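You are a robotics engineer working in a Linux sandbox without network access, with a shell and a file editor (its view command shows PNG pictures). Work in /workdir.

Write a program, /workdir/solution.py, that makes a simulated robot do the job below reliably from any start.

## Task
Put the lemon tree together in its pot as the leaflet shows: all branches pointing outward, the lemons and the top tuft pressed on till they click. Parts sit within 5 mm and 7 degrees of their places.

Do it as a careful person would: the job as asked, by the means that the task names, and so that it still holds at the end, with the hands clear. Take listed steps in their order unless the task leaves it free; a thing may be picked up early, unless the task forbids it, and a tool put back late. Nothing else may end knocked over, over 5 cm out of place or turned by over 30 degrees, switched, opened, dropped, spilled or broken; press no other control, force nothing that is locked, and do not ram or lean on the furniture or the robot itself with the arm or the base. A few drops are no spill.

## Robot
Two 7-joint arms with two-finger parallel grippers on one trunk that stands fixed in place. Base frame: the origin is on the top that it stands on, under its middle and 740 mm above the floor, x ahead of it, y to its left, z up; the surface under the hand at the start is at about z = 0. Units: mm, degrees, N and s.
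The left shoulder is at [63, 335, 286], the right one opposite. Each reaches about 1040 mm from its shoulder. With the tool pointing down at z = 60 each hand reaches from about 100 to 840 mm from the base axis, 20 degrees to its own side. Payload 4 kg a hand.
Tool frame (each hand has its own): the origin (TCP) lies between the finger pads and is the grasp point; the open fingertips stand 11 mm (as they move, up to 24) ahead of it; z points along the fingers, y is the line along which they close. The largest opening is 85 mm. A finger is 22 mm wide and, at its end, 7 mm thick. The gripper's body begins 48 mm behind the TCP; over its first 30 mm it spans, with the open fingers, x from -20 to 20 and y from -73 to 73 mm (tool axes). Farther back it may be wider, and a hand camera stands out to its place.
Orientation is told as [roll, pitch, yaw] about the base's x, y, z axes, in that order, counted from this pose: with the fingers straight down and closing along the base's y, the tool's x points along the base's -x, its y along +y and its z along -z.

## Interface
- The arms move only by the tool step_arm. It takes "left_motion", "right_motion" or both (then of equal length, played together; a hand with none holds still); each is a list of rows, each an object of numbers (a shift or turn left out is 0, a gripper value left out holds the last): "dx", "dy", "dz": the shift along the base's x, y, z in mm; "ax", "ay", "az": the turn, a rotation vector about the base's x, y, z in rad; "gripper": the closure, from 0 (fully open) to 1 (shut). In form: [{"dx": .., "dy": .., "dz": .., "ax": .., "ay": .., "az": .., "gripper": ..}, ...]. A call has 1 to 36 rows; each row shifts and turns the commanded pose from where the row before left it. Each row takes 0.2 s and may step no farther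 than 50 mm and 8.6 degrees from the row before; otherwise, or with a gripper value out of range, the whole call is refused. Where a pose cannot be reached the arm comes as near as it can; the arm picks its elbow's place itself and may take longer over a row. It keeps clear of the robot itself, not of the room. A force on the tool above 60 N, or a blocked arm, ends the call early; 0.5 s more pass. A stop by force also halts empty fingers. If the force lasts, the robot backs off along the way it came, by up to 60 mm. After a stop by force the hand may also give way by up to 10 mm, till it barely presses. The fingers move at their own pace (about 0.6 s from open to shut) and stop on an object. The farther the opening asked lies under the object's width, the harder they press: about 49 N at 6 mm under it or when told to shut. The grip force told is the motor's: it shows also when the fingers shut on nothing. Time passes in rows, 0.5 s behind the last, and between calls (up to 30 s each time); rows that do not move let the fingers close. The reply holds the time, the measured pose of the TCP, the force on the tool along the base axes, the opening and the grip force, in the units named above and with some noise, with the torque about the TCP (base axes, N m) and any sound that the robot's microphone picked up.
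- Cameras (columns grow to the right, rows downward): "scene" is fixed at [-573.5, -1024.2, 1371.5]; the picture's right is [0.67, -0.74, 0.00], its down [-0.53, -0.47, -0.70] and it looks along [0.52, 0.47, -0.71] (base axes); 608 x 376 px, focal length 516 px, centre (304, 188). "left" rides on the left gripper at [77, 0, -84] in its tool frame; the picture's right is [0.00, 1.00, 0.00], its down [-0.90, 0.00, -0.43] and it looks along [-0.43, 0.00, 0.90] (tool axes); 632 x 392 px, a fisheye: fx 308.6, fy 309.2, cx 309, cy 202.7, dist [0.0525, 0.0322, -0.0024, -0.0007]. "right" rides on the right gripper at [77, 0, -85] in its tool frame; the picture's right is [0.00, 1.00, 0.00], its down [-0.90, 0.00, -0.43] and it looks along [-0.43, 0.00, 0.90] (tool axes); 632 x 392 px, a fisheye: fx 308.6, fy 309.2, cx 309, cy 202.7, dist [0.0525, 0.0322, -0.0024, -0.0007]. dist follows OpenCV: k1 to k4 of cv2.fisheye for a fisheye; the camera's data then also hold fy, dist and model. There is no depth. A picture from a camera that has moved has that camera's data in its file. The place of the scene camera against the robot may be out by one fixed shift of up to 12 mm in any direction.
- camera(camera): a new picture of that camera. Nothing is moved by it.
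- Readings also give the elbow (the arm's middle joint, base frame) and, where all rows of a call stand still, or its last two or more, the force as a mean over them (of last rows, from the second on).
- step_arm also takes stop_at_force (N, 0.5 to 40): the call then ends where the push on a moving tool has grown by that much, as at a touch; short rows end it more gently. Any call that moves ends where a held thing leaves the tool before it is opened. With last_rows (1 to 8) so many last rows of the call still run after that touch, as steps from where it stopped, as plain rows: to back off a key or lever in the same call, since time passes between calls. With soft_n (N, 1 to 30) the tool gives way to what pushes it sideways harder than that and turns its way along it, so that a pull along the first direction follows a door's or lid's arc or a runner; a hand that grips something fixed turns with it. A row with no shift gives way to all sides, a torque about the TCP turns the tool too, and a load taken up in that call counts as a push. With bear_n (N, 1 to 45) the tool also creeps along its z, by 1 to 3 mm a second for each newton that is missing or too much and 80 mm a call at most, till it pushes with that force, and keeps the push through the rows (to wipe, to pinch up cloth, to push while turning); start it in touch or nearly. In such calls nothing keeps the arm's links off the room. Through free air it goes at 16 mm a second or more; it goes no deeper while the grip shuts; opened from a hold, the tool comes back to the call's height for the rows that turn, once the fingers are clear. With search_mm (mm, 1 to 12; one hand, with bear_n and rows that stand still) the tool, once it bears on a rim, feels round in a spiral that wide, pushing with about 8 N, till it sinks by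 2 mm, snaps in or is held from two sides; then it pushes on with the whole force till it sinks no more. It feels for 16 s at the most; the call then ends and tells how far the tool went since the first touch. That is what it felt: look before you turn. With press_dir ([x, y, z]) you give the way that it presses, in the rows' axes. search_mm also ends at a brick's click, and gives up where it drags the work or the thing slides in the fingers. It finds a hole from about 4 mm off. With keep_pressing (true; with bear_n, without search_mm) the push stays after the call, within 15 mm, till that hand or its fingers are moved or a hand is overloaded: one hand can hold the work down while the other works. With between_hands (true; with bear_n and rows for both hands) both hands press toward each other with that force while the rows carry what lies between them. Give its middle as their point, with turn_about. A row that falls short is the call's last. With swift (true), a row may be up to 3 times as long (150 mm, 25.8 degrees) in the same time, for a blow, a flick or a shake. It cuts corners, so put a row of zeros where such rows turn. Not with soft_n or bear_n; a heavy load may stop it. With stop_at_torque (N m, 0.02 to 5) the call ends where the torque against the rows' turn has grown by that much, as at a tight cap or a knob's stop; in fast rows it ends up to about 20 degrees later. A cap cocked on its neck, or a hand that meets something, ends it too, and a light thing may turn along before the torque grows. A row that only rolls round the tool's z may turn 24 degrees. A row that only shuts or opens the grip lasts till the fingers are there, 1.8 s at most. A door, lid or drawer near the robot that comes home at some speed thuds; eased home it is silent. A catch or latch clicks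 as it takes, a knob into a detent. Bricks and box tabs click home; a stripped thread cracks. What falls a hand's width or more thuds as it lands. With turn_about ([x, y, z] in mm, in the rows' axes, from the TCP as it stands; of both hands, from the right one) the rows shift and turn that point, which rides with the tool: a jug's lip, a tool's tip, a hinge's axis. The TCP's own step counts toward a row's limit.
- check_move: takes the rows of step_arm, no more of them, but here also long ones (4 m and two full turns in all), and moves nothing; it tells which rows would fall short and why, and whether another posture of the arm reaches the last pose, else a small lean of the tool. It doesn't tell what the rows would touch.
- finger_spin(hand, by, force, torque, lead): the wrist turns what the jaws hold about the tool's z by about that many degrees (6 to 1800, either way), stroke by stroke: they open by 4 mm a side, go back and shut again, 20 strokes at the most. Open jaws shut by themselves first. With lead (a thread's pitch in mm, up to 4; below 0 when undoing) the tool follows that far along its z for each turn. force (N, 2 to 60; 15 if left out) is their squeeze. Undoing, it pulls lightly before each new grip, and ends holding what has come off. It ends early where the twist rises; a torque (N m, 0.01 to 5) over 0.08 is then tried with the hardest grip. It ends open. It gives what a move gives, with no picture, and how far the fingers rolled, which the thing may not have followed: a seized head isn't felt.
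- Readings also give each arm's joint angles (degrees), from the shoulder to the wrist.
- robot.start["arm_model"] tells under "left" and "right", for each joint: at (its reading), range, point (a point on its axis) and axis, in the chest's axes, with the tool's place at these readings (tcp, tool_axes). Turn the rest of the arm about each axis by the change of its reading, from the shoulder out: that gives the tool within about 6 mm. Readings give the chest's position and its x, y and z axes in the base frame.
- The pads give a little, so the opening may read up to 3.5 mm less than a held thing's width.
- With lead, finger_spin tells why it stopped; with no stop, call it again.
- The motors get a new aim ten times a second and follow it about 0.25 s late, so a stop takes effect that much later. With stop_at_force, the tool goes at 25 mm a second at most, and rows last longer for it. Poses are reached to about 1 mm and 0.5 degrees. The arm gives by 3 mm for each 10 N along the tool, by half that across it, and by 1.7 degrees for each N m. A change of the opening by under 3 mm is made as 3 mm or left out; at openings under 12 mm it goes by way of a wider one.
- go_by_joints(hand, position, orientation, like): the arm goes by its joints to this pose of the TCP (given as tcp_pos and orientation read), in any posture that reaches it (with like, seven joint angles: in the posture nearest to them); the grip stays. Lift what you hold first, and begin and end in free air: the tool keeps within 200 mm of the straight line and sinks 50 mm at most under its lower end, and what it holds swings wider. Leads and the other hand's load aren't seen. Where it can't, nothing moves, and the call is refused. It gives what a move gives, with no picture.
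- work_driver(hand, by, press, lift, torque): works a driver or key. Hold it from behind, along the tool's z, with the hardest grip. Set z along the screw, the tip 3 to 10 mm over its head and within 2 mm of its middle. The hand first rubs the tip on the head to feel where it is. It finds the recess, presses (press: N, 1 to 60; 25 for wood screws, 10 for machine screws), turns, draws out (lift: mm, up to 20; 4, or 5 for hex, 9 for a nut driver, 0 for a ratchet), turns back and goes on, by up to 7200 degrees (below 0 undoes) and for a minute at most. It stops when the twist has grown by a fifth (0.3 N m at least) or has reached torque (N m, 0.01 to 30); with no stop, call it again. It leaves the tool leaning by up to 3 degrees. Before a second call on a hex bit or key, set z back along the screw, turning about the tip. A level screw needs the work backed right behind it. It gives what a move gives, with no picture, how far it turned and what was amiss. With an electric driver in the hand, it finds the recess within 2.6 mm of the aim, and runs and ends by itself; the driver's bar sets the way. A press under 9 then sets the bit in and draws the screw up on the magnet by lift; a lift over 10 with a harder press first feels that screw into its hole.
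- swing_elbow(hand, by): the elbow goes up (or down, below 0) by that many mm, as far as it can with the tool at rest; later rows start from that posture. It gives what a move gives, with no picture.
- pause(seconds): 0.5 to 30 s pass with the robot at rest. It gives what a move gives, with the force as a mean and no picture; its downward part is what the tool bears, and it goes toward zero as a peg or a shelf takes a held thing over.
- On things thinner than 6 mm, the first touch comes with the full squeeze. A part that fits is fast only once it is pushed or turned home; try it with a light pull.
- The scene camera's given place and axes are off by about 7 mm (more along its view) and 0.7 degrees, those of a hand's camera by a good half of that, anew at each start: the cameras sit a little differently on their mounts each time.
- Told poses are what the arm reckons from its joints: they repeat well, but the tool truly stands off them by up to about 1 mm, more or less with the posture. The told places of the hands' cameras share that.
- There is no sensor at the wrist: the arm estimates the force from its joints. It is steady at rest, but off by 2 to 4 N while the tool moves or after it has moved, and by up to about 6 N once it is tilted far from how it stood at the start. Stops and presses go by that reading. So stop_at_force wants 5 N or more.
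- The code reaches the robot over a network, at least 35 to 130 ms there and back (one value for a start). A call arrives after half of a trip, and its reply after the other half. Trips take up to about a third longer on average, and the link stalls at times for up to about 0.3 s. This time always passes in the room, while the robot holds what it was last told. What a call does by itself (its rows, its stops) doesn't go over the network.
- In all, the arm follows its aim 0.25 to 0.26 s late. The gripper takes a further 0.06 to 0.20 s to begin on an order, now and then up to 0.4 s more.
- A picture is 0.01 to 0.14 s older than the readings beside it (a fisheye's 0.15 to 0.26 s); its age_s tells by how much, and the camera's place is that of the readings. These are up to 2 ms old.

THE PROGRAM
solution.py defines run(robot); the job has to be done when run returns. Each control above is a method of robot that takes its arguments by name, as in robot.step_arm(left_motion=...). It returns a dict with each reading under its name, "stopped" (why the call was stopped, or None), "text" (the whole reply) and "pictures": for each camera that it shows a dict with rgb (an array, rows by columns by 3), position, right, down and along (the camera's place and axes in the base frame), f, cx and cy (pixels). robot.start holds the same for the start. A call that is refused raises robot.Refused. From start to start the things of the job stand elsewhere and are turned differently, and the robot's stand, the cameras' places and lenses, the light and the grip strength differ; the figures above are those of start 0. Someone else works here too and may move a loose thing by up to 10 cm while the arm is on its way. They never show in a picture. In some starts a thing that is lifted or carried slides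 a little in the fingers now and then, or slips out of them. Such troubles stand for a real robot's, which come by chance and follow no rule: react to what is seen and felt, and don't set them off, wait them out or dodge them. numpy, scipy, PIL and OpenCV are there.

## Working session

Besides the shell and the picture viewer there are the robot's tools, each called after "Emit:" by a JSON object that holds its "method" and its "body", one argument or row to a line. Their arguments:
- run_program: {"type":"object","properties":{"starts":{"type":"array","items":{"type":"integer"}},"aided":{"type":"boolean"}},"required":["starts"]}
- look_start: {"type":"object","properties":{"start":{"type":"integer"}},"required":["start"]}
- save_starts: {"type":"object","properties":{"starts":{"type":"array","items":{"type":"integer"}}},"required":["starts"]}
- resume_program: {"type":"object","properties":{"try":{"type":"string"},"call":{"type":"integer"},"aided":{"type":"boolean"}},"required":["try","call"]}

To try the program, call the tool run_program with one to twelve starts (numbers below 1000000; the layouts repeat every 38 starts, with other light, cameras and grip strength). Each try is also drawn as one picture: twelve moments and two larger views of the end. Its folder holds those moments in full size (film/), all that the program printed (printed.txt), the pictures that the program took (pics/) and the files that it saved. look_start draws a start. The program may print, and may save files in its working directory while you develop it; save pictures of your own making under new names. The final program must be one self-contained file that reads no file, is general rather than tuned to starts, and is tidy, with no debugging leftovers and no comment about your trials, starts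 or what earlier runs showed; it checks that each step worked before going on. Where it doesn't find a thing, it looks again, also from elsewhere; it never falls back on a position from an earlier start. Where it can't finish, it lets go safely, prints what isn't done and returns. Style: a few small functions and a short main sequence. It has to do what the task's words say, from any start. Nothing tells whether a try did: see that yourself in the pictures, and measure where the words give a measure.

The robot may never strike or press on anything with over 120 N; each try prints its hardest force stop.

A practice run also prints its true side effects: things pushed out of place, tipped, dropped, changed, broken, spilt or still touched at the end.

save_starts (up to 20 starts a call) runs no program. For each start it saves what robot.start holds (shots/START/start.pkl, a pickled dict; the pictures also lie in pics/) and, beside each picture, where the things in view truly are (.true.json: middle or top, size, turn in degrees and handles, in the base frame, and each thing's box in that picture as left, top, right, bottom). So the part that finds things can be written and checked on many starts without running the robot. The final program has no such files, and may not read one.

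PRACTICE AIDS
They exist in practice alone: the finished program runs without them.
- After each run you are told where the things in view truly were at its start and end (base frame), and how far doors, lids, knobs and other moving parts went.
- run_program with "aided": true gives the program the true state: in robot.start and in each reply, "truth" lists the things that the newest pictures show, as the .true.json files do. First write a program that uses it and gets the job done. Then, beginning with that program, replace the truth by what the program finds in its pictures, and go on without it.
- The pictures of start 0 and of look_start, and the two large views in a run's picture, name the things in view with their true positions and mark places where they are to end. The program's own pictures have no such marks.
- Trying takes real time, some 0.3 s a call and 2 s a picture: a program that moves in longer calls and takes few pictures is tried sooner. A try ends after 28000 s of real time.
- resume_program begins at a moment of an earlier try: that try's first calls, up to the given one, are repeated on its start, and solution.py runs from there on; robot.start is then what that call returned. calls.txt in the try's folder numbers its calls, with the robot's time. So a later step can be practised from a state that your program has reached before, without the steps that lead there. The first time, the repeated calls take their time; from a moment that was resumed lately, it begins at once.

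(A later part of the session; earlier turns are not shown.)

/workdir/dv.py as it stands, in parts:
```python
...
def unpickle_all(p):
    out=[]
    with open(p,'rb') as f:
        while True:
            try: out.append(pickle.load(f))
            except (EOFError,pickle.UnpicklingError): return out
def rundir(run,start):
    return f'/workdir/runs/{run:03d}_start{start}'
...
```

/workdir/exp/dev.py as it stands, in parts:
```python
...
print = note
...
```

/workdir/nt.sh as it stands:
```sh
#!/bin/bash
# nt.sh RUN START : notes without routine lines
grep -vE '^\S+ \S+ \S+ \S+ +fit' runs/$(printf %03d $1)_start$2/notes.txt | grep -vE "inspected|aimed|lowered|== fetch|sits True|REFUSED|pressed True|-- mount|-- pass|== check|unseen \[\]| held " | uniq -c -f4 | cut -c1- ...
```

Emit:
{"method": "run_program", "body": {
  "starts": [38,40,49,77,79,81,45,54,90,94],
  "aided": true
}}

```text
start 38: the program ran to its end; ended at 1442 s after 779 calls; force stops 0; side effects: none; picture: runs/014_start38/film.png
truly, at the start (base frame, mm): painted pot middle [400.0, -152.0, 40.0], turned 21.0 degrees; thick trunk middle [391.0, -509.0, 18.0], turned 107.0 degrees; thin trunk middle [583.0, -241.0, 21.0], turned 125.0 degrees; long branch middle [211.0, -141.0, 20.0], turned 180.0 degrees; blossom sprig middle [129.0, -472.0, 20.0], turned -71.0 degrees; long branch middle [282.0, 294.0, 20.0], turned 177.0 degrees; blossom sprig middle [178.0, -361.0, 25.0], turned 4.0 degrees; long branch middle [420.0, 213.0, 37.0], turned 93.0 degrees; blossom sprig middle [314.0, -543.0, 20.0], turned 94.0 degrees; long branch middle [506.0, 217.0, 37.0], turned 93.0 degrees; blossom sprig middle [632.0, -468.0, 20.0], turned 178.0 degrees; imitation lemon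 middle [256.0, 52.0, 61.0], turned -87.0 degrees; imitation lemon middle [342.0, 57.0, 61.0], turned -87.0 degrees; imitation lemon middle [428.0, 61.0, 61.0], turned -87.0 degrees; imitation lemon middle [514.0, 65.0, 61.0], turned -87.0 degrees; leaf tuft middle [490.0, -345.0, 72.0], turned -90.0 degrees
truly, at the end (base frame, mm): painted pot middle [401.0, -152.0, 40.0], turned 21.0 degrees; thick trunk middle [400.0, -152.0, 96.0], turned 21.0 degrees; thin trunk middle [583.0, -241.0, 21.0], turned 125.0 degrees; long branch middle [471.0, -125.0, 160.0], turned 21.0 degrees; blossom sprig middle [129.0, -472.0, 20.0], turned -71.0 degrees; long branch middle [427.0, -223.0, 159.0], turned -69.0 degrees; blossom sprig middle [178.0, -361.0, 25.0], turned 4.0 degrees; long branch middle [329.0, -179.0, 159.0], turned -159.0 degrees; blossom sprig middle [314.0, -543.0, 20.0], turned 94.0 degrees; long branch middle [373.0, -81.0, 159.0], turned 111.0 degrees; blossom sprig middle [632.0, -468.0, 20.0], turned 178.0 degrees; imitation lemon middle [435.0, -73.0, 22.0], turned 131.0 degrees; imitation lemon middle [368.0, -70.0, 205.0], turned 171.0 degrees; imitation lemon middle [431.0, -235.0, 205.0], turned 81.0 degrees; imitation lemon middle [318.0, -185.0, 204.0], turned 94.0 degrees; leaf tuft middle [490.0, -345.0, 72.0], turned -90.0 degrees
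[779 t=1442 r=1934 c=364] Not done: 1 lemon not on, 1 thin trunk not on, 1 tuft not on, 4 sprig not on.

start 40: the program ran to its end; ended at 1816 s after 1026 calls; force stops 0; side effects: none; picture: runs/014_start40/film.png
truly, at the start (base frame, mm): painted pot middle [522.0, 92.0, 40.0], turned -64.0 degrees; thick trunk middle [173.0, -12.0, 17.0], turned 151.0 degrees; thin trunk middle [352.0, 70.0, 21.0], turned 91.0 degrees; long branch middle [217.0, 675.0, 20.0], turned 127.0 degrees; blossom sprig middle [320.0, -328.0, 20.0], turned 161.0 degrees; long branch middle [305.0, 186.0, 20.0], turned -147.0 degrees; blossom sprig middle [114.0, -209.0, 20.0], turned 113.0 degrees; long branch middle [403.0, 562.0, 37.0], turned 98.0 degrees; blossom sprig middle [328.0, 24.0, 27.0], turned -176.0 degrees; long branch middle [488.0, 574.0, 37.0], turned 98.0 degrees; blossom sprig middle [576.0, -151.0, 20.0], turned -95.0 degrees; imitation lemon middle [255.0, 386.0, 61.0], turned -82.0 degrees; imitation lemon middle [340.0, 399.0, 61.0], turned -82.0 degrees; imitation lemon middle [425.0, 411.0, 61.0], turned -82.0 degrees; imitation lemon middle [510.0, 423.0, 61.0], turned -82.0 degrees; leaf tuft middle [464.0, -47.0, 72.0], turned -88.0 degrees
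truly, at the end (base frame, mm): painted pot middle [591.0, 77.0, 40.0], turned -64.0 degrees; thick trunk middle [591.0, 77.0, 96.0], turned 116.0 degrees; thin trunk middle [591.0, 77.0, 198.0], turned 26.0 degrees; long branch middle [624.0, 9.0, 159.0], turned -64.0 degrees; blossom sprig middle [320.0, -328.0, 20.0], turned 161.0 degrees; long branch middle [558.0, 145.0, 159.0], turned 116.0 degrees; blossom sprig middle [114.0, -209.0, 20.0], turned 113.0 degrees; long branch middle [659.0, 110.0, 159.0], turned 26.0 degrees; blossom sprig middle [310.0, 19.0, 25.0], turned 179.0 degrees; long branch middle [523.0, 45.0, 159.0], turned -154.0 degrees; blossom sprig middle [576.0, -151.0, 20.0], turned -95.0 degrees; imitation lemon middle [511.0, 40.0, 205.0], turned -30.0 degrees; imitation lemon middle [671.0, 115.0, 205.0], turned 88.0 degrees; imitation lemon middle [629.0, -3.0, 205.0], turned 114.0 degrees; imitation lemon middle [553.0, 157.0, 205.0], turned 154.0 degrees; leaf tuft middle [748.0, 97.0, 9.0], turned 20.0 degrees
[1026 t=1816 r=2303 c=397] Not done: 1 tuft not on, 4 sprig not on.

start 49: the program ran to its end; ended at 1862 s after 1103 calls; force stops 0; side effects: none; picture: runs/014_start49/film.png
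truly, at the start (base frame, mm): painted pot middle [571.0, -285.0, 40.0], turned -167.0 degrees; thick trunk middle [336.0, -444.0, 48.0], turned -39.0 degrees; thin trunk middle [179.0, -379.0, 21.0], turned 176.0 degrees; long branch middle [192.0, 175.0, 20.0], turned 58.0 degrees; blossom sprig middle [63.0, -537.0, 20.0], turned 14.0 degrees; long branch middle [251.0, -216.0, 20.0], turned 153.0 degrees; blossom sprig middle [415.0, -190.0, 20.0], turned 70.0 degrees; long branch middle [422.0, 112.0, 37.0], turned 86.0 degrees; blossom sprig middle [413.0, -541.0, 37.0], turned 75.0 degrees; long branch middle [508.0, 106.0, 37.0], turned 86.0 degrees; blossom sprig middle [649.0, -613.0, 20.0], turned 152.0 degrees; imitation lemon middle [239.0, -27.0, 61.0], turned -94.0 degrees; imitation lemon middle [325.0, -34.0, 61.0], turned -94.0 degrees; imitation lemon middle [410.0, -40.0, 61.0], turned -94.0 degrees; imitation lemon middle [496.0, -46.0, 61.0], turned -94.0 degrees; leaf tuft middle [529.0, -420.0, 72.0], turned -91.0 degrees
truly, at the end (base frame, mm): painted pot middle [571.0, -285.0, 40.0], turned -167.0 degrees; thick trunk middle [571.0, -286.0, 96.0], turned 103.0 degrees; thin trunk middle [571.0, -286.0, 198.0], turned 103.0 degrees; long branch middle [554.0, -212.0, 159.0], turned 103.0 degrees; blossom sprig middle [622.0, -316.0, 235.0], turned -32.0 degrees; long branch middle [588.0, -359.0, 159.0], turned -77.0 degrees; blossom sprig middle [602.0, -235.0, 235.0], turned 58.0 degrees; long branch middle [645.0, -268.0, 159.0], turned 13.0 degrees; blossom sprig middle [521.0, -254.0, 235.0], turned 148.0 degrees; long branch middle [497.0, -303.0, 159.0], turned -167.0 degrees; blossom sprig middle [540.0, -336.0, 235.0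], turned -122.0 degrees; imitation lemon middle [591.0, -371.0, 205.0], turned -106.0 degrees; imitation lemon middle [485.0, -306.0, 205.0], turned -75.0 degrees; imitation lemon middle [551.0, -200.0, 205.0], turned -77.0 degrees; imitation lemon middle [657.0, -265.0, 205.0], turned -103.0 degrees; leaf tuft middle [573.0, -281.0, 292.0], turned -106.0 degrees
[1103 t=1862 r=2406 c=383] The tree is put together.

start 77: the program ran to its end; ended at 1766 s after 912 calls; force stops 0; side effects: none; picture: runs/014_start77/film.png
truly, at the start (base frame, mm): painted pot middle [309.0, -52.0, 40.0], turned 22.0 degrees; thick trunk middle [252.0, -566.0, 17.0], turned -115.0 degrees; thin trunk middle [193.0, -96.0, 21.0], turned -108.0 degrees; long branch middle [127.0, 186.0, 20.0], turned -124.0 degrees; blossom sprig middle [259.0, -404.0, 20.0], turned -86.0 degrees; long branch middle [337.0, 243.0, 37.0], turned 90.0 degrees; blossom sprig middle [177.0, -268.0, 20.0], turned -26.0 degrees; long branch middle [423.0, 243.0, 37.0], turned 90.0 degrees; blossom sprig middle [520.0, -429.0, 45.0], turned -95.0 degrees; long branch middle [509.0, 243.0, 37.0], turned 90.0 degrees; blossom sprig middle [437.0, -608.0, 20.0], turned -9.0 degrees; imitation lemon middle [251.0, 90.0, 61.0], turned -90.0 degrees; imitation lemon middle [337.0, 90.0, 61.0], turned -90.0 degrees; imitation lemon middle [423.0, 90.0, 61.0], turned -90.0 degrees; imitation lemon middle [509.0, 90.0, 61.0], turned -90.0 degrees; leaf tuft middle [599.0, -291.0, 72.0], turned -95.0 degrees
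truly, at the end (base frame, mm): painted pot middle [309.0, -49.0, 40.0], turned 24.0 degrees; thick trunk middle [310.0, -49.0, 96.0], turned 114.0 degrees; thin trunk middle [281.0, 362.0, 21.0], turned -47.0 degrees; long branch middle [340.0, -118.0, 159.0], turned -66.0 degrees; blossom sprig middle [259.0, -404.0, 20.0], turned -86.0 degrees; long branch middle [378.0, -18.0, 159.0], turned 24.0 degrees; blossom sprig middle [177.0, -268.0, 20.0], turned -26.0 degrees; long branch middle [241.0, -81.0, 159.0], turned -156.0 degrees; blossom sprig middle [520.0, -429.0, 45.0], turned -95.0 degrees; long branch middle [278.0, 19.0, 159.0], turned 114.0 degrees; blossom sprig middle [437.0, -608.0, 20.0], turned -9.0 degrees; imitation lemon middle [390.0, -12.0, 205.0], turned 81.0 degrees; imitation lemon middle [345.0, -130.0, 205.0], turned -98.0 degrees; imitation lemon middle [229.0, -86.0, 205.0], turned 154.0 degrees; imitation lemon middle [273.0, 31.0, 205.0], turned -38.0 degrees; leaf tuft middle [599.0, -291.0, 72.0], turned -95.0 degrees
[912 t=1766 r=2262 c=437] Not done: 1 thin trunk not on, 1 tuft not on, 4 sprig not on.

start 79: the program ran to its end; ended at 1384 s after 788 calls; force stops 0; side effects: none; picture: runs/014_start79/film.png
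truly, at the start (base frame, mm): painted pot middle [417.0, 8.0, 40.0], turned 49.0 degrees; thick trunk middle [686.0, -343.0, 17.0], turned -126.0 degrees; thin trunk middle [238.0, -155.0, 21.0], turned -42.0 degrees; long branch middle [224.0, 332.0, 20.0], turned 75.0 degrees; blossom sprig middle [234.0, -218.0, 27.0], turned -138.0 degrees; long branch middle [225.0, 15.0, 20.0], turned -148.0 degrees; blossom sprig middle [178.0, -284.0, 20.0], turned -104.0 degrees; long branch middle [418.0, 354.0, 37.0], turned 96.0 degrees; blossom sprig middle [432.0, -408.0, 36.0], turned 89.0 degrees; long branch middle [504.0, 362.0, 37.0], turned 96.0 degrees; blossom sprig middle [559.0, -144.0, 20.0], turned 87.0 degrees; imitation lemon middle [262.0, 185.0, 61.0], turned -84.0 degrees; imitation lemon middle [347.0, 193.0, 61.0], turned -84.0 degrees; imitation lemon middle [433.0, 202.0, 61.0], turned -84.0 degrees; imitation lemon middle [518.0, 210.0, 61.0], turned -84.0 degrees; leaf tuft middle [544.0, -253.0, 72.0], turned -80.0 degrees
truly, at the end (base frame, mm): painted pot middle [417.0, 8.0, 40.0], turned 49.0 degrees; thick trunk middle [417.0, 8.0, 96.0], turned 48.0 degrees; thin trunk middle [238.0, -155.0, 21.0], turned -42.0 degrees; long branch middle [467.0, 64.0, 160.0], turned 48.0 degrees; blossom sprig middle [234.0, -218.0, 27.0], turned -138.0 degrees; long branch middle [360.0, 58.0, 159.0], turned 138.0 degrees; blossom sprig middle [178.0, -284.0, 20.0], turned -104.0 degrees; long branch middle [366.0, -49.0, 159.0], turned -132.0 degrees; blossom sprig middle [432.0, -408.0, 36.0], turned 89.0 degrees; long branch middle [473.0, -43.0, 159.0], turned -42.0 degrees; blossom sprig middle [559.0, -144.0, 20.0], turned 87.0 degrees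; imitation lemon middle [408.0, 108.0, 22.0], turned -65.0 degrees; imitation lemon middle [482.0, -52.0, 205.0], turned 106.0 degrees; imitation lemon middle [357.0, -59.0, 204.0], turned 54.0 degrees; imitation lemon middle [350.0, 66.0, 205.0], turned 159.0 degrees; leaf tuft middle [544.0, -253.0, 72.0], turned -80.0 degrees
[788 t=1384 r=1757 c=325] Not done: 1 lemon not on, 1 thin trunk not on, 1 tuft not on, 4 sprig not on.

start 81: the program ran to its end; ended at 2776 s after 1465 calls; force stops 0; side effects: none; picture: runs/014_start81/film.png
truly, at the start (base frame, mm): painted pot middle [357.0, -106.0, 40.0], turned -176.0 degrees; thick trunk middle [640.0, -290.0, 17.0], turned 159.0 degrees; thin trunk middle [518.0, -104.0, 21.0], turned 31.0 degrees; long branch middle [157.0, -86.0, 20.0], turned -52.0 degrees; blossom sprig middle [163.0, -440.0, 20.0], turned -3.0 degrees; long branch middle [314.0, 338.0, 20.0], turned 127.0 degrees; blossom sprig middle [188.0, -274.0, 20.0], turned -118.0 degrees; long branch middle [66.0, 196.0, 20.0], turned -55.0 degrees; blossom sprig middle [418.0, -536.0, 20.0], turned 159.0 degrees; long branch middle [515.0, 216.0, 37.0], turned 87.0 degrees; blossom sprig middle [654.0, -464.0, 20.0], turned 19.0 degrees; imitation lemon middle [250.0, 78.0, 61.0], turned -93.0 degrees; imitation lemon middle [336.0, 73.0, 61.0], turned -93.0 degrees; imitation lemon middle [421.0, 69.0, 61.0], turned -93.0 degrees; imitation lemon middle [507.0, 64.0, 61.0], turned -93.0 degrees; leaf tuft middle [562.0, -281.0, 72.0], turned -90.0 degrees
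truly, at the end (base frame, mm): painted pot middle [357.0, -106.0, 40.0], turned -175.0 degrees; thick trunk middle [357.0, -106.0, 96.0], turned -176.0 degrees; thin trunk middle [357.0, -106.0, 198.0], turned 4.0 degrees; long branch middle [351.0, -31.0, 159.0], turned 94.0 degrees; blossom sprig middle [403.0, -144.0, 235.0], turned -41.0 degrees; long branch middle [282.0, -112.0, 159.0], turned -176.0 degrees; blossom sprig middle [312.0, -67.0, 235.0], turned 139.0 degrees; long branch middle [433.0, -100.0, 159.0], turned 4.0 degrees; blossom sprig middle [396.0, -61.0, 235.0], turned 49.0 degrees; long branch middle [363.0, -181.0, 159.0], turned -86.0 degrees; blossom sprig middle [318.0, -151.0, 235.0], turned -131.0 degrees; imitation lemon middle [364.0, -194.0, 205.0], turned 95.0 degrees; imitation lemon middle [445.0, -99.0, 205.0], turned 40.0 degrees; imitation lemon middle [269.0, -113.0, 205.0], turned 141.0 degrees; imitation lemon middle [350.0, -18.0, 205.0], turned -52.0 degrees; leaf tuft middle [352.0, -106.0, 292.0], turned 4.0 degrees
[1465 t=2776 r=3429 c=515] The tree is put together.

start 45: the program ran to its end; ended at 2330 s after 1280 calls; force stops 0; side effects: none; picture: runs/014_start45/film.png
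truly, at the start (base frame, mm): painted pot middle [353.0, 224.0, 40.0], turned 106.0 degrees; thick trunk middle [519.0, -7.0, 17.0], turned -142.0 degrees; thin trunk middle [560.0, 157.0, 21.0], turned 159.0 degrees; long branch middle [176.0, 225.0, 20.0], turned -17.0 degrees; blossom sprig middle [349.0, 48.0, 20.0], turned 25.0 degrees; long branch middle [295.0, 571.0, 37.0], turned 101.0 degrees; blossom sprig middle [419.0, -229.0, 45.0], turned -92.0 degrees; long branch middle [379.0, 587.0, 37.0], turned 101.0 degrees; blossom sprig middle [287.0, -190.0, 20.0], turned -69.0 degrees; long branch middle [464.0, 603.0, 37.0], turned 101.0 degrees; blossom sprig middle [518.0, -203.0, 37.0], turned 81.0 degrees; imitation lemon middle [238.0, 406.0, 61.0], turned -79.0 degrees; imitation lemon middle [323.0, 421.0, 61.0], turned -79.0 degrees; imitation lemon middle [407.0, 437.0, 61.0], turned -79.0 degrees; imitation lemon middle [492.0, 453.0, 61.0], turned -79.0 degrees; leaf tuft middle [577.0, -90.0, 72.0], turned -92.0 degrees
truly, at the end (base frame, mm): painted pot middle [353.0, 224.0, 40.0], turned 106.0 degrees; thick trunk middle [353.0, 224.0, 96.0], turned 106.0 degrees; thin trunk middle [352.0, 222.0, 198.0], turned 16.0 degrees; long branch middle [280.0, 204.0, 159.0], turned -164.0 degrees; blossom sprig middle [402.0, 191.0, 235.0], turned -29.0 degrees; long branch middle [426.0, 244.0, 159.0], turned 16.0 degrees; blossom sprig middle [299.0, 249.0, 235.0], turned 150.0 degrees; long branch middle [333.0, 297.0, 159.0], turned 106.0 degrees; blossom sprig middle [425.0, 211.0, 20.0], turned 70.0 degrees; long branch middle [373.0, 151.0, 159.0], turned -74.0 degrees; blossom sprig middle [322.0, 169.0, 232.0], turned -119.0 degrees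; imitation lemon middle [268.0, 200.0, 204.0], turned 127.0 degrees; imitation lemon middle [329.0, 309.0, 205.0], turned -175.0 degrees; imitation lemon middle [438.0, 247.0, 205.0], turned 136.0 degrees; imitation lemon middle [376.0, 139.0, 204.0], turned 13.0 degrees; leaf tuft middle [348.0, 223.0, 292.0], turned -74.0 degrees
[1280 t=2330 r=2924 c=575] Not done: 1 sprig not on.

start 54: the program ran to its end; ended at 1898 s after 1020 calls; force stops 0; side effects: none; picture: runs/014_start54/film.png
truly, at the start (base frame, mm): painted pot middle [329.0, -35.0, 40.0], turned -99.0 degrees; thick trunk middle [207.0, 40.0, 17.0], turned 70.0 degrees; thin trunk middle [460.0, -96.0, 21.0], turned 5.0 degrees; long branch middle [12.0, 161.0, 20.0], turned -25.0 degrees; blossom sprig middle [316.0, -374.0, 37.0], turned 84.0 degrees; long branch middle [290.0, 293.0, 37.0], turned 92.0 degrees; blossom sprig middle [388.0, -477.0, 20.0], turned 175.0 degrees; long branch middle [376.0, 296.0, 37.0], turned 92.0 degrees; blossom sprig middle [457.0, -182.0, 20.0], turned -174.0 degrees; long branch middle [462.0, 299.0, 37.0], turned 92.0 degrees; blossom sprig middle [151.0, -474.0, 20.0], turned -172.0 degrees; imitation lemon middle [209.0, 138.0, 61.0], turned -88.0 degrees; imitation lemon middle [295.0, 141.0, 61.0], turned -88.0 degrees; imitation lemon middle [381.0, 144.0, 61.0], turned -88.0 degrees; imitation lemon middle [467.0, 147.0, 61.0], turned -88.0 degrees; leaf tuft middle [440.0, -295.0, 72.0], turned -90.0 degrees
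truly, at the end (base frame, mm): painted pot middle [335.0, -41.0, 40.0], turned -85.0 degrees; thick trunk middle [335.0, -41.0, 96.0], turned -85.0 degrees; thin trunk middle [460.0, -96.0, 21.0], turned 5.0 degrees; long branch middle [258.0, -49.0, 158.0], turned -175.0 degrees; blossom sprig middle [316.0, -374.0, 37.0], turned 84.0 degrees; long branch middle [327.0, 33.0, 160.0], turned 95.0 degrees; blossom sprig middle [388.0, -477.0, 20.0], turned 175.0 degrees; long branch middle [328.0, 349.0, 22.0], turned 129.0 degrees; blossom sprig middle [457.0, -182.0, 20.0], turned -174.0 degrees; long branch middle [340.0, -117.0, 159.0], turned -85.0 degrees; blossom sprig middle [151.0, -474.0, 20.0], turned -172.0 degrees; imitation lemon middle [542.0, -481.0, 31.0], turned -27.0 degrees; imitation lemon middle [340.0, -130.0, 204.0], turned -154.0 degrees; imitation lemon middle [245.0, -51.0, 203.0], turned -97.0 degrees; imitation lemon middle [313.0, 368.0, 62.0], turned -41.0 degrees; leaf tuft middle [440.0, -295.0, 72.0], turned -90.0 degrees
[1020 t=1898 r=2560 c=420] Not done: 2 lemon not on, 1 thin trunk not on, 1 tuft not on, 4 sprig not on.

start 90: the program ran to its end; ended at 1830 s after 1003 calls; force stops 0; side effects: lt lemon1 is still touched; picture: runs/014_start90/film.png
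truly, at the start (base frame, mm): painted pot middle [462.0, -53.0, 40.0], turned -158.0 degrees; thick trunk middle [204.0, -207.0, 17.0], turned 71.0 degrees; thin trunk middle [175.0, -382.0, 21.0], turned 154.0 degrees; long branch middle [253.0, -57.0, 20.0], turned -104.0 degrees; blossom sprig middle [406.0, -503.0, 20.0], turned -31.0 degrees; long branch middle [265.0, 266.0, 37.0], turned 103.0 degrees; blossom sprig middle [381.0, -314.0, 36.0], turned -57.0 degrees; long branch middle [348.0, 285.0, 37.0], turned 103.0 degrees; blossom sprig middle [707.0, -294.0, 20.0], turned 132.0 degrees; long branch middle [432.0, 305.0, 37.0], turned 103.0 degrees; blossom sprig middle [594.0, -176.0, 20.0], turned 88.0 degrees; imitation lemon middle [216.0, 98.0, 61.0], turned -77.0 degrees; imitation lemon middle [300.0, 117.0, 61.0], turned -77.0 degrees; imitation lemon middle [383.0, 137.0, 61.0], turned -77.0 degrees; imitation lemon middle [467.0, 156.0, 61.0], turned -77.0 degrees; leaf tuft middle [490.0, -345.0, 72.0], turned -90.0 degrees
truly, at the end (base frame, mm): painted pot middle [434.0, -47.0, 40.0], turned -120.0 degrees; thick trunk middle [434.0, -46.0, 96.0], turned 60.0 degrees; thin trunk middle [175.0, -382.0, 21.0], turned 154.0 degrees; long branch middle [397.0, -111.0, 160.0], turned -120.0 degrees; blossom sprig middle [406.0, -503.0, 20.0], turned -31.0 degrees; long branch middle [500.0, -83.0, 159.0], turned -30.0 degrees; blossom sprig middle [381.0, -314.0, 36.0], turned -57.0 degrees; long branch middle [369.0, -7.0, 159.0], turned 150.0 degrees; blossom sprig middle [707.0, -294.0, 20.0], turned 132.0 degrees; long branch middle [472.0, 20.0, 158.0], turned 60.0 degrees; blossom sprig middle [594.0, -176.0, 20.0], turned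 88.0 degrees; imitation lemon middle [359.0, 0.0, 205.0], turned -76.0 degrees; imitation lemon middle [286.0, -418.0, 436.0], turned -168.0 degrees; imitation lemon middle [479.0, 32.0, 203.0], turned 80.0 degrees; imitation lemon middle [511.0, -89.0, 205.0], turned 155.0 degrees; leaf tuft middle [490.0, -345.0, 72.0], turned -90.0 degrees
[1003 t=1830 r=2433 c=414] Not done: 1 lemon not on, 1 thin trunk not on, 1 tuft not on, 4 sprig not on.

start 94: the program ran to its end; ended at 1871 s after 1113 calls; force stops 0; side effects: none; picture: runs/014_start94/film.png
truly, at the start (base frame, mm): painted pot middle [339.0, 254.0, 40.0], turned -67.0 degrees; thick trunk middle [359.0, -250.0, 17.0], turned -156.0 degrees; thin trunk middle [228.0, 30.0, 20.0], turned 89.0 degrees; long branch middle [181.0, 596.0, 37.0], turned 87.0 degrees; blossom sprig middle [152.0, -133.0, 20.0], turned 106.0 degrees; long branch middle [267.0, 591.0, 37.0], turned 87.0 degrees; blossom sprig middle [112.0, 185.0, 20.0], turned 17.0 degrees; long branch middle [353.0, 586.0, 37.0], turned 87.0 degrees; blossom sprig middle [469.0, -141.0, 20.0], turned -11.0 degrees; long branch middle [439.0, 581.0, 37.0], turned 87.0 degrees; blossom sprig middle [598.0, 201.0, 20.0], turned -179.0 degrees; imitation lemon middle [172.0, 444.0, 61.0], turned -93.0 degrees; imitation lemon middle [258.0, 439.0, 61.0], turned -93.0 degrees; imitation lemon middle [344.0, 434.0, 61.0], turned -93.0 degrees; imitation lemon middle [430.0, 429.0, 61.0], turned -93.0 degrees; leaf tuft middle [578.0, 69.0, 72.0], turned -97.0 degrees
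truly, at the end (base frame, mm): painted pot middle [339.0, 254.0, 40.0], turned -67.0 degrees; thick trunk middle [339.0, 254.0, 96.0], turned -157.0 degrees; thin trunk middle [339.0, 255.0, 198.0], turned -157.0 degrees; long branch middle [309.0, 324.0, 159.0], turned 113.0 degrees; blossom sprig middle [394.0, 233.0, 235.0], turned -22.0 degrees; long branch middle [408.0, 285.0, 159.0], turned 23.0 degrees; blossom sprig middle [361.0, 310.0, 235.0], turned 68.0 degrees; long branch middle [369.0, 185.0, 159.0], turned -67.0 degrees; blossom sprig middle [284.0, 277.0, 235.0], turned 158.0 degrees; long branch middle [270.0, 224.0, 159.0], turned -157.0 degrees; blossom sprig middle [317.0, 199.0, 235.0], turned -112.0 degrees; imitation lemon middle [258.0, 219.0, 205.0], turned -46.0 degrees; imitation lemon middle [304.0, 335.0, 205.0], turned 179.0 degrees; imitation lemon middle [420.0, 290.0, 205.0], turned 73.0 degrees; imitation lemon middle [374.0, 173.0, 205.0], turned -103.0 degrees; leaf tuft middle [334.0, 255.0, 292.0], turned -7.0 degrees
[1113 t=1871 r=2455 c=369] The tree is put together.
```

```bash
cd /workdir
for s in 40 38 79; do echo == $s; ./nt.sh 14 $s 150 | grep -v "NO OBS" | cut -c6- | head -40; done
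```

```text
== 40
 1 [104 t=183 r=299 c=48] !! DROP thick trunk [470. 138. 252.]
 1 [107 t=187 r=302 c=48] Trying again, as the thick trunk slipped out.
 1 [107 t=187 r=302 c=48] -- search near thick trunk [467. 141. 220.]
 1 [156 t=282 r=426 c=64] Trying again, as the pot is not where it was.
 1 [156 t=282 r=426 c=64] -- search near pot [519.  93.  47.]
 1 [274 t=515 r=745 c=121] !! DROP branch [555.  57. 237.]
 1 [279 t=520 r=748 c=121] Trying again, as the branch slipped out.
 1 [279 t=520 r=748 c=121] -- search near branch [522.  42. 224.]
 1 [292 t=543 r=773 c=127] -- search table
 1 [862 t=1489 r=1941 c=294] !! DROP tuft [622.   1. 322.]
 1 [865 t=1493 r=1945 c=294] Trying again, as the tuft slipped out.
 1 [865 t=1493 r=1945 c=294] -- search near tuft [619.  10. 336.]
 2 [881 t=1518 r=1982 c=309] Trying again, as no way to pick up a tuft.
 1 [881 t=1518 r=1996 c=318] -- search table
 3 [929 t=1608 r=2080 c=330] Trying again, as no way to pick up a tuft.
 1 [929 t=1608 r=2105 c=346] -- search table
 3 [976 t=1694 r=2180 c=360] Trying again, as no way to pick up a tuft.
 1 [976 t=1694 r=2201 c=376] -- search table
 2 [1024 t=1793 r=2283 c=389] Trying again, as no way to pick up a tuft.
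 1 [1024 t=1793 r=2292 c=396] Stopping, as a tuft could not be put on.
 1 [1026 t=1816 r=2303 c=397] Not done: 1 tuft not on, 4 sprig not on.
== 38
 1 [79 t=112 r=226 c=36] !! POT (60, 50, 30) [ 400. -152.   -0.]
 1 [106 t=196 r=304 c=47] Trying again, as the pot is not where it was.
 1 [106 t=196 r=304 c=47] -- search near pot [ 457. -103.   49.]
 1 [387 t=706 r=938 c=152] !! DROP lemon [356.  12. 239.]
 1 [390 t=710 r=941 c=152] Trying again, as the lemon slipped out.
 1 [390 t=710 r=941 c=152] -- search near lemon [354.  14. 232.]
 3 [589 t=1047 r=1399 c=226] Trying again, as no way to pick up a lemon.
 1 [589 t=1047 r=1439 c=246] -- search table
 3 [639 t=1148 r=1525 c=262] Trying again, as no way to pick up a lemon.
 1 [639 t=1148 r=1573 c=283] -- search table
 3 [685 t=1246 r=1674 c=299] Trying again, as no way to pick up a lemon.
 1 [685 t=1246 r=1725 c=320] -- search table
 3 [730 t=1338 r=1807 c=334] Trying again, as no way to pick up a lemon.
 1 [730 t=1338 r=1852 c=359] -- search table
 1 [777 t=1434 r=1930 c=364] Stopping, as a lemon could not be put on.
 1 [779 t=1442 r=1934 c=364] Not done: 1 lemon not on, 1 thin trunk not on, 1 tuft not on, 4 sprig not on.
== 79
 1 [312 t=512 r=629 c=107] !! DROP branch [452.  47. 239.]
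 1 [317 t=517 r=632 c=107] Trying again, as the branch slipped out.
 1 [317 t=517 r=632 c=107] -- search near branch [465.  63. 228.]
 1 [624 t=1043 r=1271 c=204] !! DROP lemon [446. 106. 247.]
 1 [627 t=1046 r=1275 c=204] Trying again, as the lemon slipped out.
 1 [627 t=1046 r=1275 c=204] -- search near lemon [444. 106. 240.]
 2 [645 t=1080 r=1334 c=220] Trying again, as no way to pick up a lemon.
 1 [645 t=1080 r=1353 c=229] -- search table
 3 [692 t=1162 r=1440 c=243] Trying again, as no way to pick up a lemon.
 1 [692 t=1162 r=1474 c=262] -- search table
 3 [740 t=1264 r=1576 c=280] Trying again, as no way to pick up a lemon.
 1 [740 t=1264 r=1605 c=298] -- search table
 2 [786 t=1354 r=1713 c=315] Trying again, as no way to pick up a lemon.
 1 [786 t=1354 r=1742 c=325] Stopping, as a lemon could not be put on.
 1 [788 t=1384 r=1757 c=325] Not done: 1 lemon not on, 1 thin trunk not on, 1 tuft not on, 4 sprig not on.
```

View /workdir/runs/014_start40/film.png

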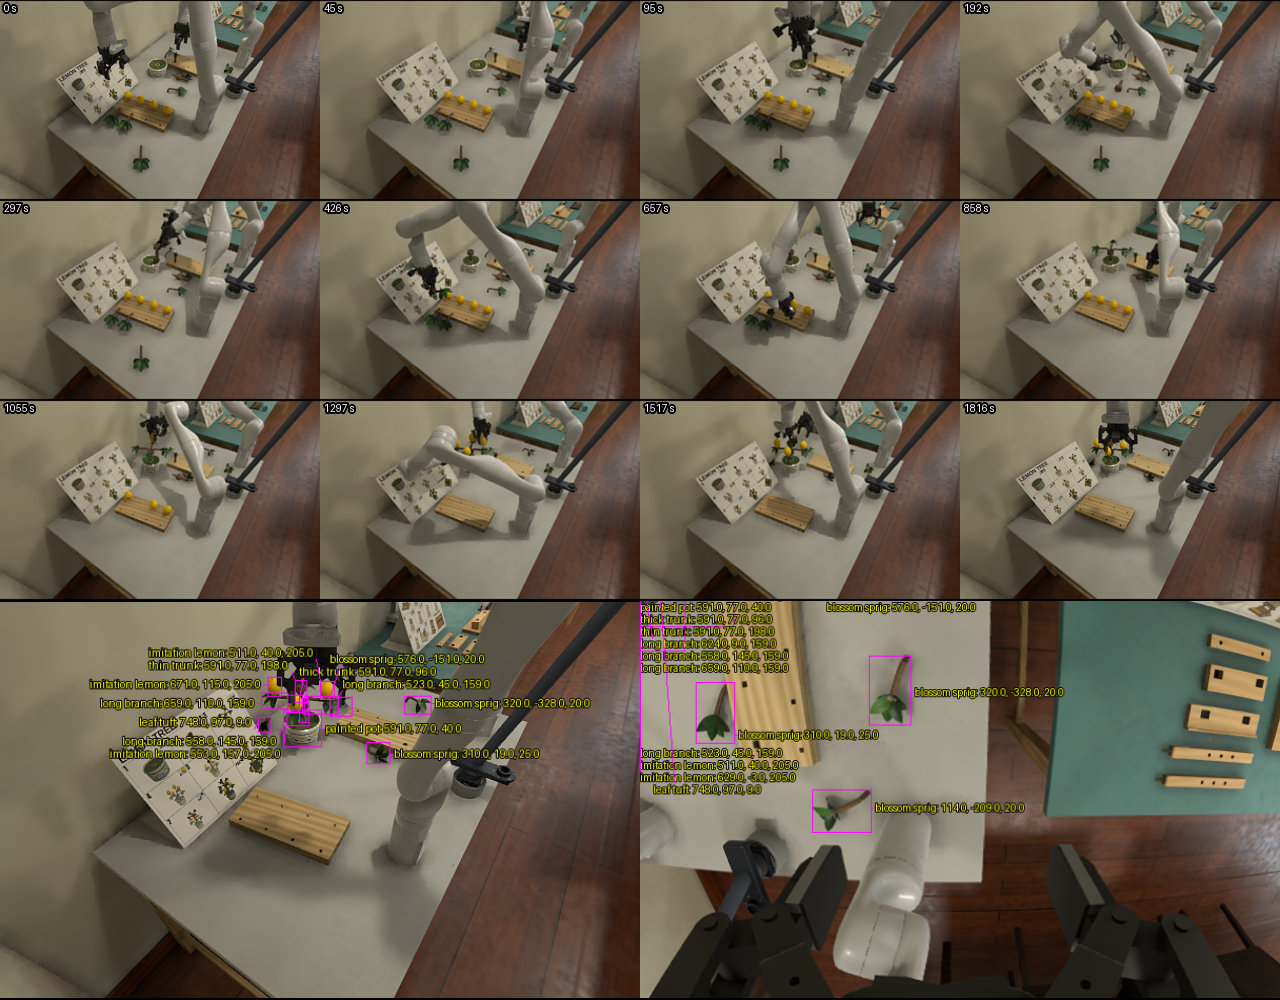

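```bash
cd /workdir && export OMP_NUM_THREADS=1 OPENBLAS_NUM_THREADS=1 && cat > t55.py <<'EOF'
"""t55.py RUN START NAME [A B]: true track of things with this name"""
from dv import *
import sys
run,start=map(int,sys.argv[1:3]); name=sys.argv[3]; a,b=(map(int,sys.argv[4:6]) if len(sys.argv)>4 else (0,9999))
log=unpickle_all(rundir(run,start)+'/log.pkl'); known=[]
for n,(nm,kw,r) in enumerate(log):
    if isinstance(r,str): continue
    if 'left_tcp_pos' in r: last=r
    for t in r.get('truth') or []:
        if name in t['name']:
            key=np.r_[t['centre'],t['yaw']]
            if not any(abs(key-k).max()<1.6 for k in known):
                known.append(key)
                if a<=n<=b: print(n,nm,t['name'],t['centre'],'yaw',t['yaw'],'tilt',t.get('tilt'),'| L',np.round(last['left_tcp_pos']),'R',np.round(last['right_tcp_pos']))
EOF
python3 t55.py 14 40 pot; python3 t55.py 14 54 pot;  python3 t55.py 14 90 pot; for s in 77 45 54 90 81; do echo == $s; ./nt.sh 14 $s 150 | grep -v "NO OBS" | cut -c6- | head -32; done
```

```text
0 start painted pot [522.0, 92.0, 40.0] yaw -64.0 tilt 0 | L [463. 513. 318.] R [374.  42. 251.]
128 go_by_joints painted pot [576.0, 80.0, 40.0] yaw -63.0 tilt 0 | L [280. 419. 440.] R [391. 218. 113.]
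129 pause painted pot [591.0, 77.0, 40.0] yaw -64.0 tilt 0 | L [280. 419. 440.] R [391. 218. 114.]
0 start painted pot [329.0, -35.0, 40.0] yaw -99.0 tilt 0 | L [429. 165. 324.] R [ 456. -295.  336.]
369 go_by_joints painted pot [333.0, -44.0, 44.0] yaw -88.0 tilt 5 | L [479.  27. 193.] R [ 280. -419.  440.]
370 step_arm painted pot [336.0, -42.0, 40.0] yaw -86.0 tilt 0 | L [478.  27. 192.] R [ 280. -419.  440.]
0 start painted pot [462.0, -53.0, 40.0] yaw -158.0 tilt 0 | L [453.  81. 290.] R [ 448. -308.  318.]
293 go_by_joints painted pot [462.0, -55.0, 40.0] yaw -157.0 tilt 0 | L [398. -77. 178.] R [506. -68. 238.]
356 go_by_joints painted pot [434.0, -47.0, 40.0] yaw -120.0 tilt 0 | L [208. -81. 102.] R [ 280. -419.  440.]
== 77
 1 [97 t=169 r=266 c=40] !! DROP thick trunk [311. -59. 216.]
 1 [102 t=175 r=270 c=40] Trying again, as the thick trunk slipped out.
 1 [102 t=175 r=270 c=40] -- search near thick trunk [308. -52. 187.]
 1 [190 t=351 r=531 c=95] !! DROP branch [323. -22. 254.]
 1 [193 t=354 r=533 c=95] Trying again, as the branch slipped out.
 1 [193 t=354 r=533 c=95] -- search near branch [334. -53. 239.]
 3 [704 t=1250 r=1611 c=262] Trying again, as no clear way for the left arm.
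 1 [733 t=1346 r=1753 c=305] -- search table
 7 [795 t=1477 r=1909 c=341] Trying again, as no clear way for the left arm.
 1 [823 t=1587 r=2101 c=415] -- put down left
 1 [824 t=1596 r=2117 c=422] Trying again, as no clear way for the left arm.
 1 [824 t=1596 r=2117 c=422] -- put down left
 1 [834 t=1629 r=2152 c=428] -- search table
 1 [902 t=1745 r=2247 c=437] Stopping, as a thin trunk could not be put on.
 1 [902 t=1745 r=2247 c=437] -- put down right
 1 [912 t=1766 r=2262 c=437] Not done: 1 thin trunk not on, 1 tuft not on, 4 sprig not on.
== 45
 1 [255 t=437 r=606 c=95] !! DROP branch [463. 244. 236.]
 1 [258 t=440 r=609 c=95] Trying again, as the branch slipped out.
 1 [258 t=440 r=609 c=95] -- search near branch [458. 231. 222.]
 2 [517 t=855 r=1154 c=183] Trying again, as no clear way for the right arm.
 1 [676 t=1148 r=1517 c=236] !! DROP thin trunk [350. 204. 306.]
 1 [681 t=1153 r=1520 c=236] Trying again, as the thin trunk slipped out.
 1 [681 t=1153 r=1520 c=236] -- search near thin trunk [357. 221. 261.]
 1 [962 t=1677 r=2232 c=372] !! DROP sprig [445. 171. 291.]
 1 [965 t=1681 r=2235 c=372] Trying again, as the sprig slipped out.
 1 [965 t=1681 r=2235 c=372] -- search near sprig [467. 169. 287.]
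 3 [1083 t=1917 r=2543 c=452] Trying again, as no way to pick up a sprig.
 1 [1083 t=1917 r=2564 c=472] -- search table
 3 [1134 t=2028 r=2650 c=487] Trying again, as no way to pick up a sprig.
 1 [1134 t=2028 r=2673 c=509] -- search table
 3 [1183 t=2131 r=2752 c=523] Trying again, as no way to pick up a sprig.
 1 [1183 t=2131 r=2771 c=543] -- search table
 3 [1231 t=2229 r=2844 c=555] Trying again, as no way to pick up a sprig.
 1 [1231 t=2229 r=2862 c=573] -- search table
 1 [1278 t=2325 r=2921 c=575] Stopping, as a sprig could not be put on.
 1 [1280 t=2330 r=2924 c=575] Not done: 1 sprig not on.
== 54
 1 [363 t=639 r=880 c=157] !! DROP lemon [414. -48. 265.]
 1 [368 t=645 r=883 c=157] Trying again, as the lemon slipped out.
 1 [368 t=645 r=883 c=157] -- search near lemon [414. -50. 259.]
 1 [407 t=719 r=978 c=174] Trying again, as the pot is not where it was.
 1 [407 t=719 r=978 c=174] -- search near pot [329. -36.  47.]
 1 [455 t=819 r=1147 c=202]   SEARCH ['the left tool went since the first touch: [-3.4, 1.9, -2.3]']
 1 [465 t=831 r=1168 c=204] Trying again, as the lemon did not go in.
 1 [490 t=883 r=1252 c=208]   SEARCH ['the left tool went since the first touch: [3.4, 0.4, -1.3]']
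 1 [500 t=896 r=1276 c=210] Trying again, as the lemon did not go in.
 1 [535 t=963 r=1406 c=227]   SEARCH ['the left tool went since the first touch: [0.5, 3.3, -3.9]']
 1 [545 t=977 r=1430 c=229] Trying again, as the lemon did not go in.
 1 [571 t=1029 r=1505 c=235]   SEARCH ['the left tool went since the first touch: [0.3, -0.7, -1.1]']
 1 [581 t=1041 r=1523 c=237] Trying again, as the lemon did not go in.
 1 [605 t=1087 r=1588 c=240]   SEARCH ['the left tool went since the first touch: [2.7, -0.4, -2.0]']
 1 [615 t=1099 r=1611 c=242] Trying again, as the lemon did not go in.
 1 [615 t=1099 r=1611 c=242] -- put down left
 1 [623 t=1116 r=1628 c=245] -- search table
 1 [762 t=1366 r=1921 c=288] Trying again, as the pot is not where it was.
 1 [762 t=1366 r=1921 c=288] -- search near pot [329. -36.  47.]
 1 [787 t=1425 r=2005 c=305] Trying again, as the pot is not where it was.
 1 [787 t=1425 r=2005 c=305] -- search near pot [329. -36.  47.]
 1 [873 t=1574 r=2176 c=329] Trying again, as the pot is not where it was.
 1 [873 t=1574 r=2176 c=329] -- search near pot [329. -36.  47.]
 1 [885 t=1602 r=2223 c=346] Trying again, as no place to look from.
 1 [885 t=1602 r=2223 c=346] -- search near pot [329. -36.  47.]
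 1 [885 t=1602 r=2230 c=351] Trying again, as no place to look from.
 1 [885 t=1602 r=2230 c=351] -- search near pot [329. -36.  47.]
 1 [885 t=1602 r=2242 c=357] Trying again, as no place to look from.
 1 [885 t=1602 r=2242 c=357] -- search near pot [329. -36.  47.]
 1 [885 t=1602 r=2253 c=363] Trying again, as no place to look from.
 1 [885 t=1602 r=2253 c=363] -- search near pot [329. -36.  47.]
 1 [885 t=1602 r=2262 c=368] Trying again, as no place to look from.
== 90
 1 [184 t=306 r=468 c=74] !! POT (-30, 28, 15) [462. -54.   1.]
 1 [212 t=365 r=528 c=84] Trying again, as the pot is not where it was.
 1 [212 t=365 r=528 c=84] -- search near pot [432. -26.  48.]
 1 [239 t=434 r=622 c=105] Trying again, as the pot is not where it was.
 1 [239 t=434 r=622 c=105] -- search near pot [432. -26.  48.]
 1 [276 t=523 r=752 c=131]   SEARCH ['the right tool went since the first touch: [-0.5, -1.4, -2.3]']
 1 [287 t=540 r=777 c=133] Trying again, as the branch did not go in.
 1 [315 t=602 r=858 c=143]   SEARCH ['the right tool went since the first touch: [11.1, -2.2, -41.6]']
 1 [325 t=615 r=882 c=146] Trying again, as the branch did not go in.
 1 [335 t=648 r=930 c=153] Trying again, as the branch has slid in the fingers.
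 1 [354 t=680 r=978 c=162] -- put down left
 1 [361 t=704 r=1003 c=163] -- search table
 1 [438 t=843 r=1150 c=187] Trying again, as the pot is not where it was.
 1 [438 t=843 r=1150 c=187] -- search near pot [462. -54.  48.]
 1 [850 t=1516 r=2021 c=326] Trying again, as the pot is not where it was.
 1 [850 t=1516 r=2021 c=326] -- search near pot [434. -48.  48.]
 1 [875 t=1557 r=2081 c=336] Trying again, as the pot is not where it was.
 1 [875 t=1557 r=2081 c=336] -- search near pot [434. -48.  48.]
 1 [902 t=1608 r=2149 c=349] Trying again, as the pot is not where it was.
 1 [902 t=1608 r=2149 c=349] -- search near pot [434. -48.  48.]
 1 [930 t=1664 r=2221 c=367] Trying again, as the pot is not where it was.
 1 [930 t=1664 r=2221 c=367] -- search near pot [434. -48.  48.]
 1 [955 t=1716 r=2300 c=386] Trying again, as the pot is not where it was.
 1 [955 t=1716 r=2300 c=386] -- search near pot [434. -48.  48.]
 1 [984 t=1782 r=2375 c=399] Trying again, as the pot is not where it was.
 1 [984 t=1782 r=2375 c=399] -- search near pot [434. -48.  48.]
 1 [1001 t=1820 r=2424 c=413] -- put down right
 1 [1001 t=1820 r=2424 c=413] Trying again, as no place to put the lemon down.
 1 [1001 t=1820 r=2424 c=414] -- put down right
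 1 [1001 t=1820 r=2424 c=414] Trying again, as no place to put the lemon down.
 1 [1001 t=1820 r=2424 c=414] -- put down right
 1 [1001 t=1820 r=2424 c=414] Trying again, as no place to put the lemon down.
== 81
 1 [79 t=108 r=211 c=34] !! POT (6, -5, 20) [ 357. -106.   -0.]
 1 [123 t=237 r=371 c=62]   SEARCH ['the right tool went since the first touch: [1.2, 0.8, -0.3]']
 1 [133 t=258 r=426 c=73] Trying again, as the thick trunk did not go in.
 1 [157 t=336 r=534 c=84]   SEARCH ['the right tool went since the first touch: [0.9, -1.4, -0.2]']
 1 [167 t=354 r=559 c=87] Trying again, as the thick trunk did not go in.
 1 [189 t=413 r=644 c=100]   SEARCH ['the right tool went since the first touch: [0.7, -2.3, -0.4]']
 1 [199 t=428 r=664 c=101] Trying again, as the thick trunk did not go in.
 1 [222 t=506 r=775 c=119]   SEARCH ['the right tool went since the first touch: [0.3, 1.5, -0.3]']
 1 [232 t=524 r=798 c=123] Trying again, as the thick trunk did not go in.
 1 [255 t=590 r=882 c=132]   SEARCH ['the right tool went since the first touch: [1.5, 0.9, -0.4]']
 1 [264 t=602 r=898 c=133] Trying again, as the thick trunk did not go in.
 1 [292 t=663 r=991 c=145]   SEARCH ['the right tool went since the first touch: [1.0, -3.5, -0.5]']
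 1 [302 t=675 r=1012 c=146] Trying again, as the thick trunk did not go in.
 1 [302 t=675 r=1012 c=146] -- put down right
 1 [310 t=698 r=1037 c=149] -- search table
 1 [399 t=865 r=1231 c=176]   SEARCH ['the right tool went since the first touch: [2.3, -1.3, 0.2]']
 1 [409 t=887 r=1273 c=188] Trying again, as the thick trunk did not go in.
 1 [434 t=956 r=1373 c=199]   SEARCH ['the right tool went since the first touch: [0.3, -1.8, -0.3]']
 1 [445 t=974 r=1401 c=201] Trying again, as the thick trunk did not go in.
 1 [1022 t=1965 r=2520 c=351] !! DROP tuft [357. -97. 337.]
 1 [1027 t=1970 r=2525 c=351] Trying again, as the tuft slipped out.
 1 [1027 t=1970 r=2525 c=351] -- search near tuft [ 358. -107.  351.]
 1 [1043 t=2000 r=2552 c=357] -- search table
 1 [1291 t=2463 r=3027 c=457] Trying again, as no clear way for the left arm.
 1 [1465 t=2776 r=3429 c=515] The tree is put together.
```

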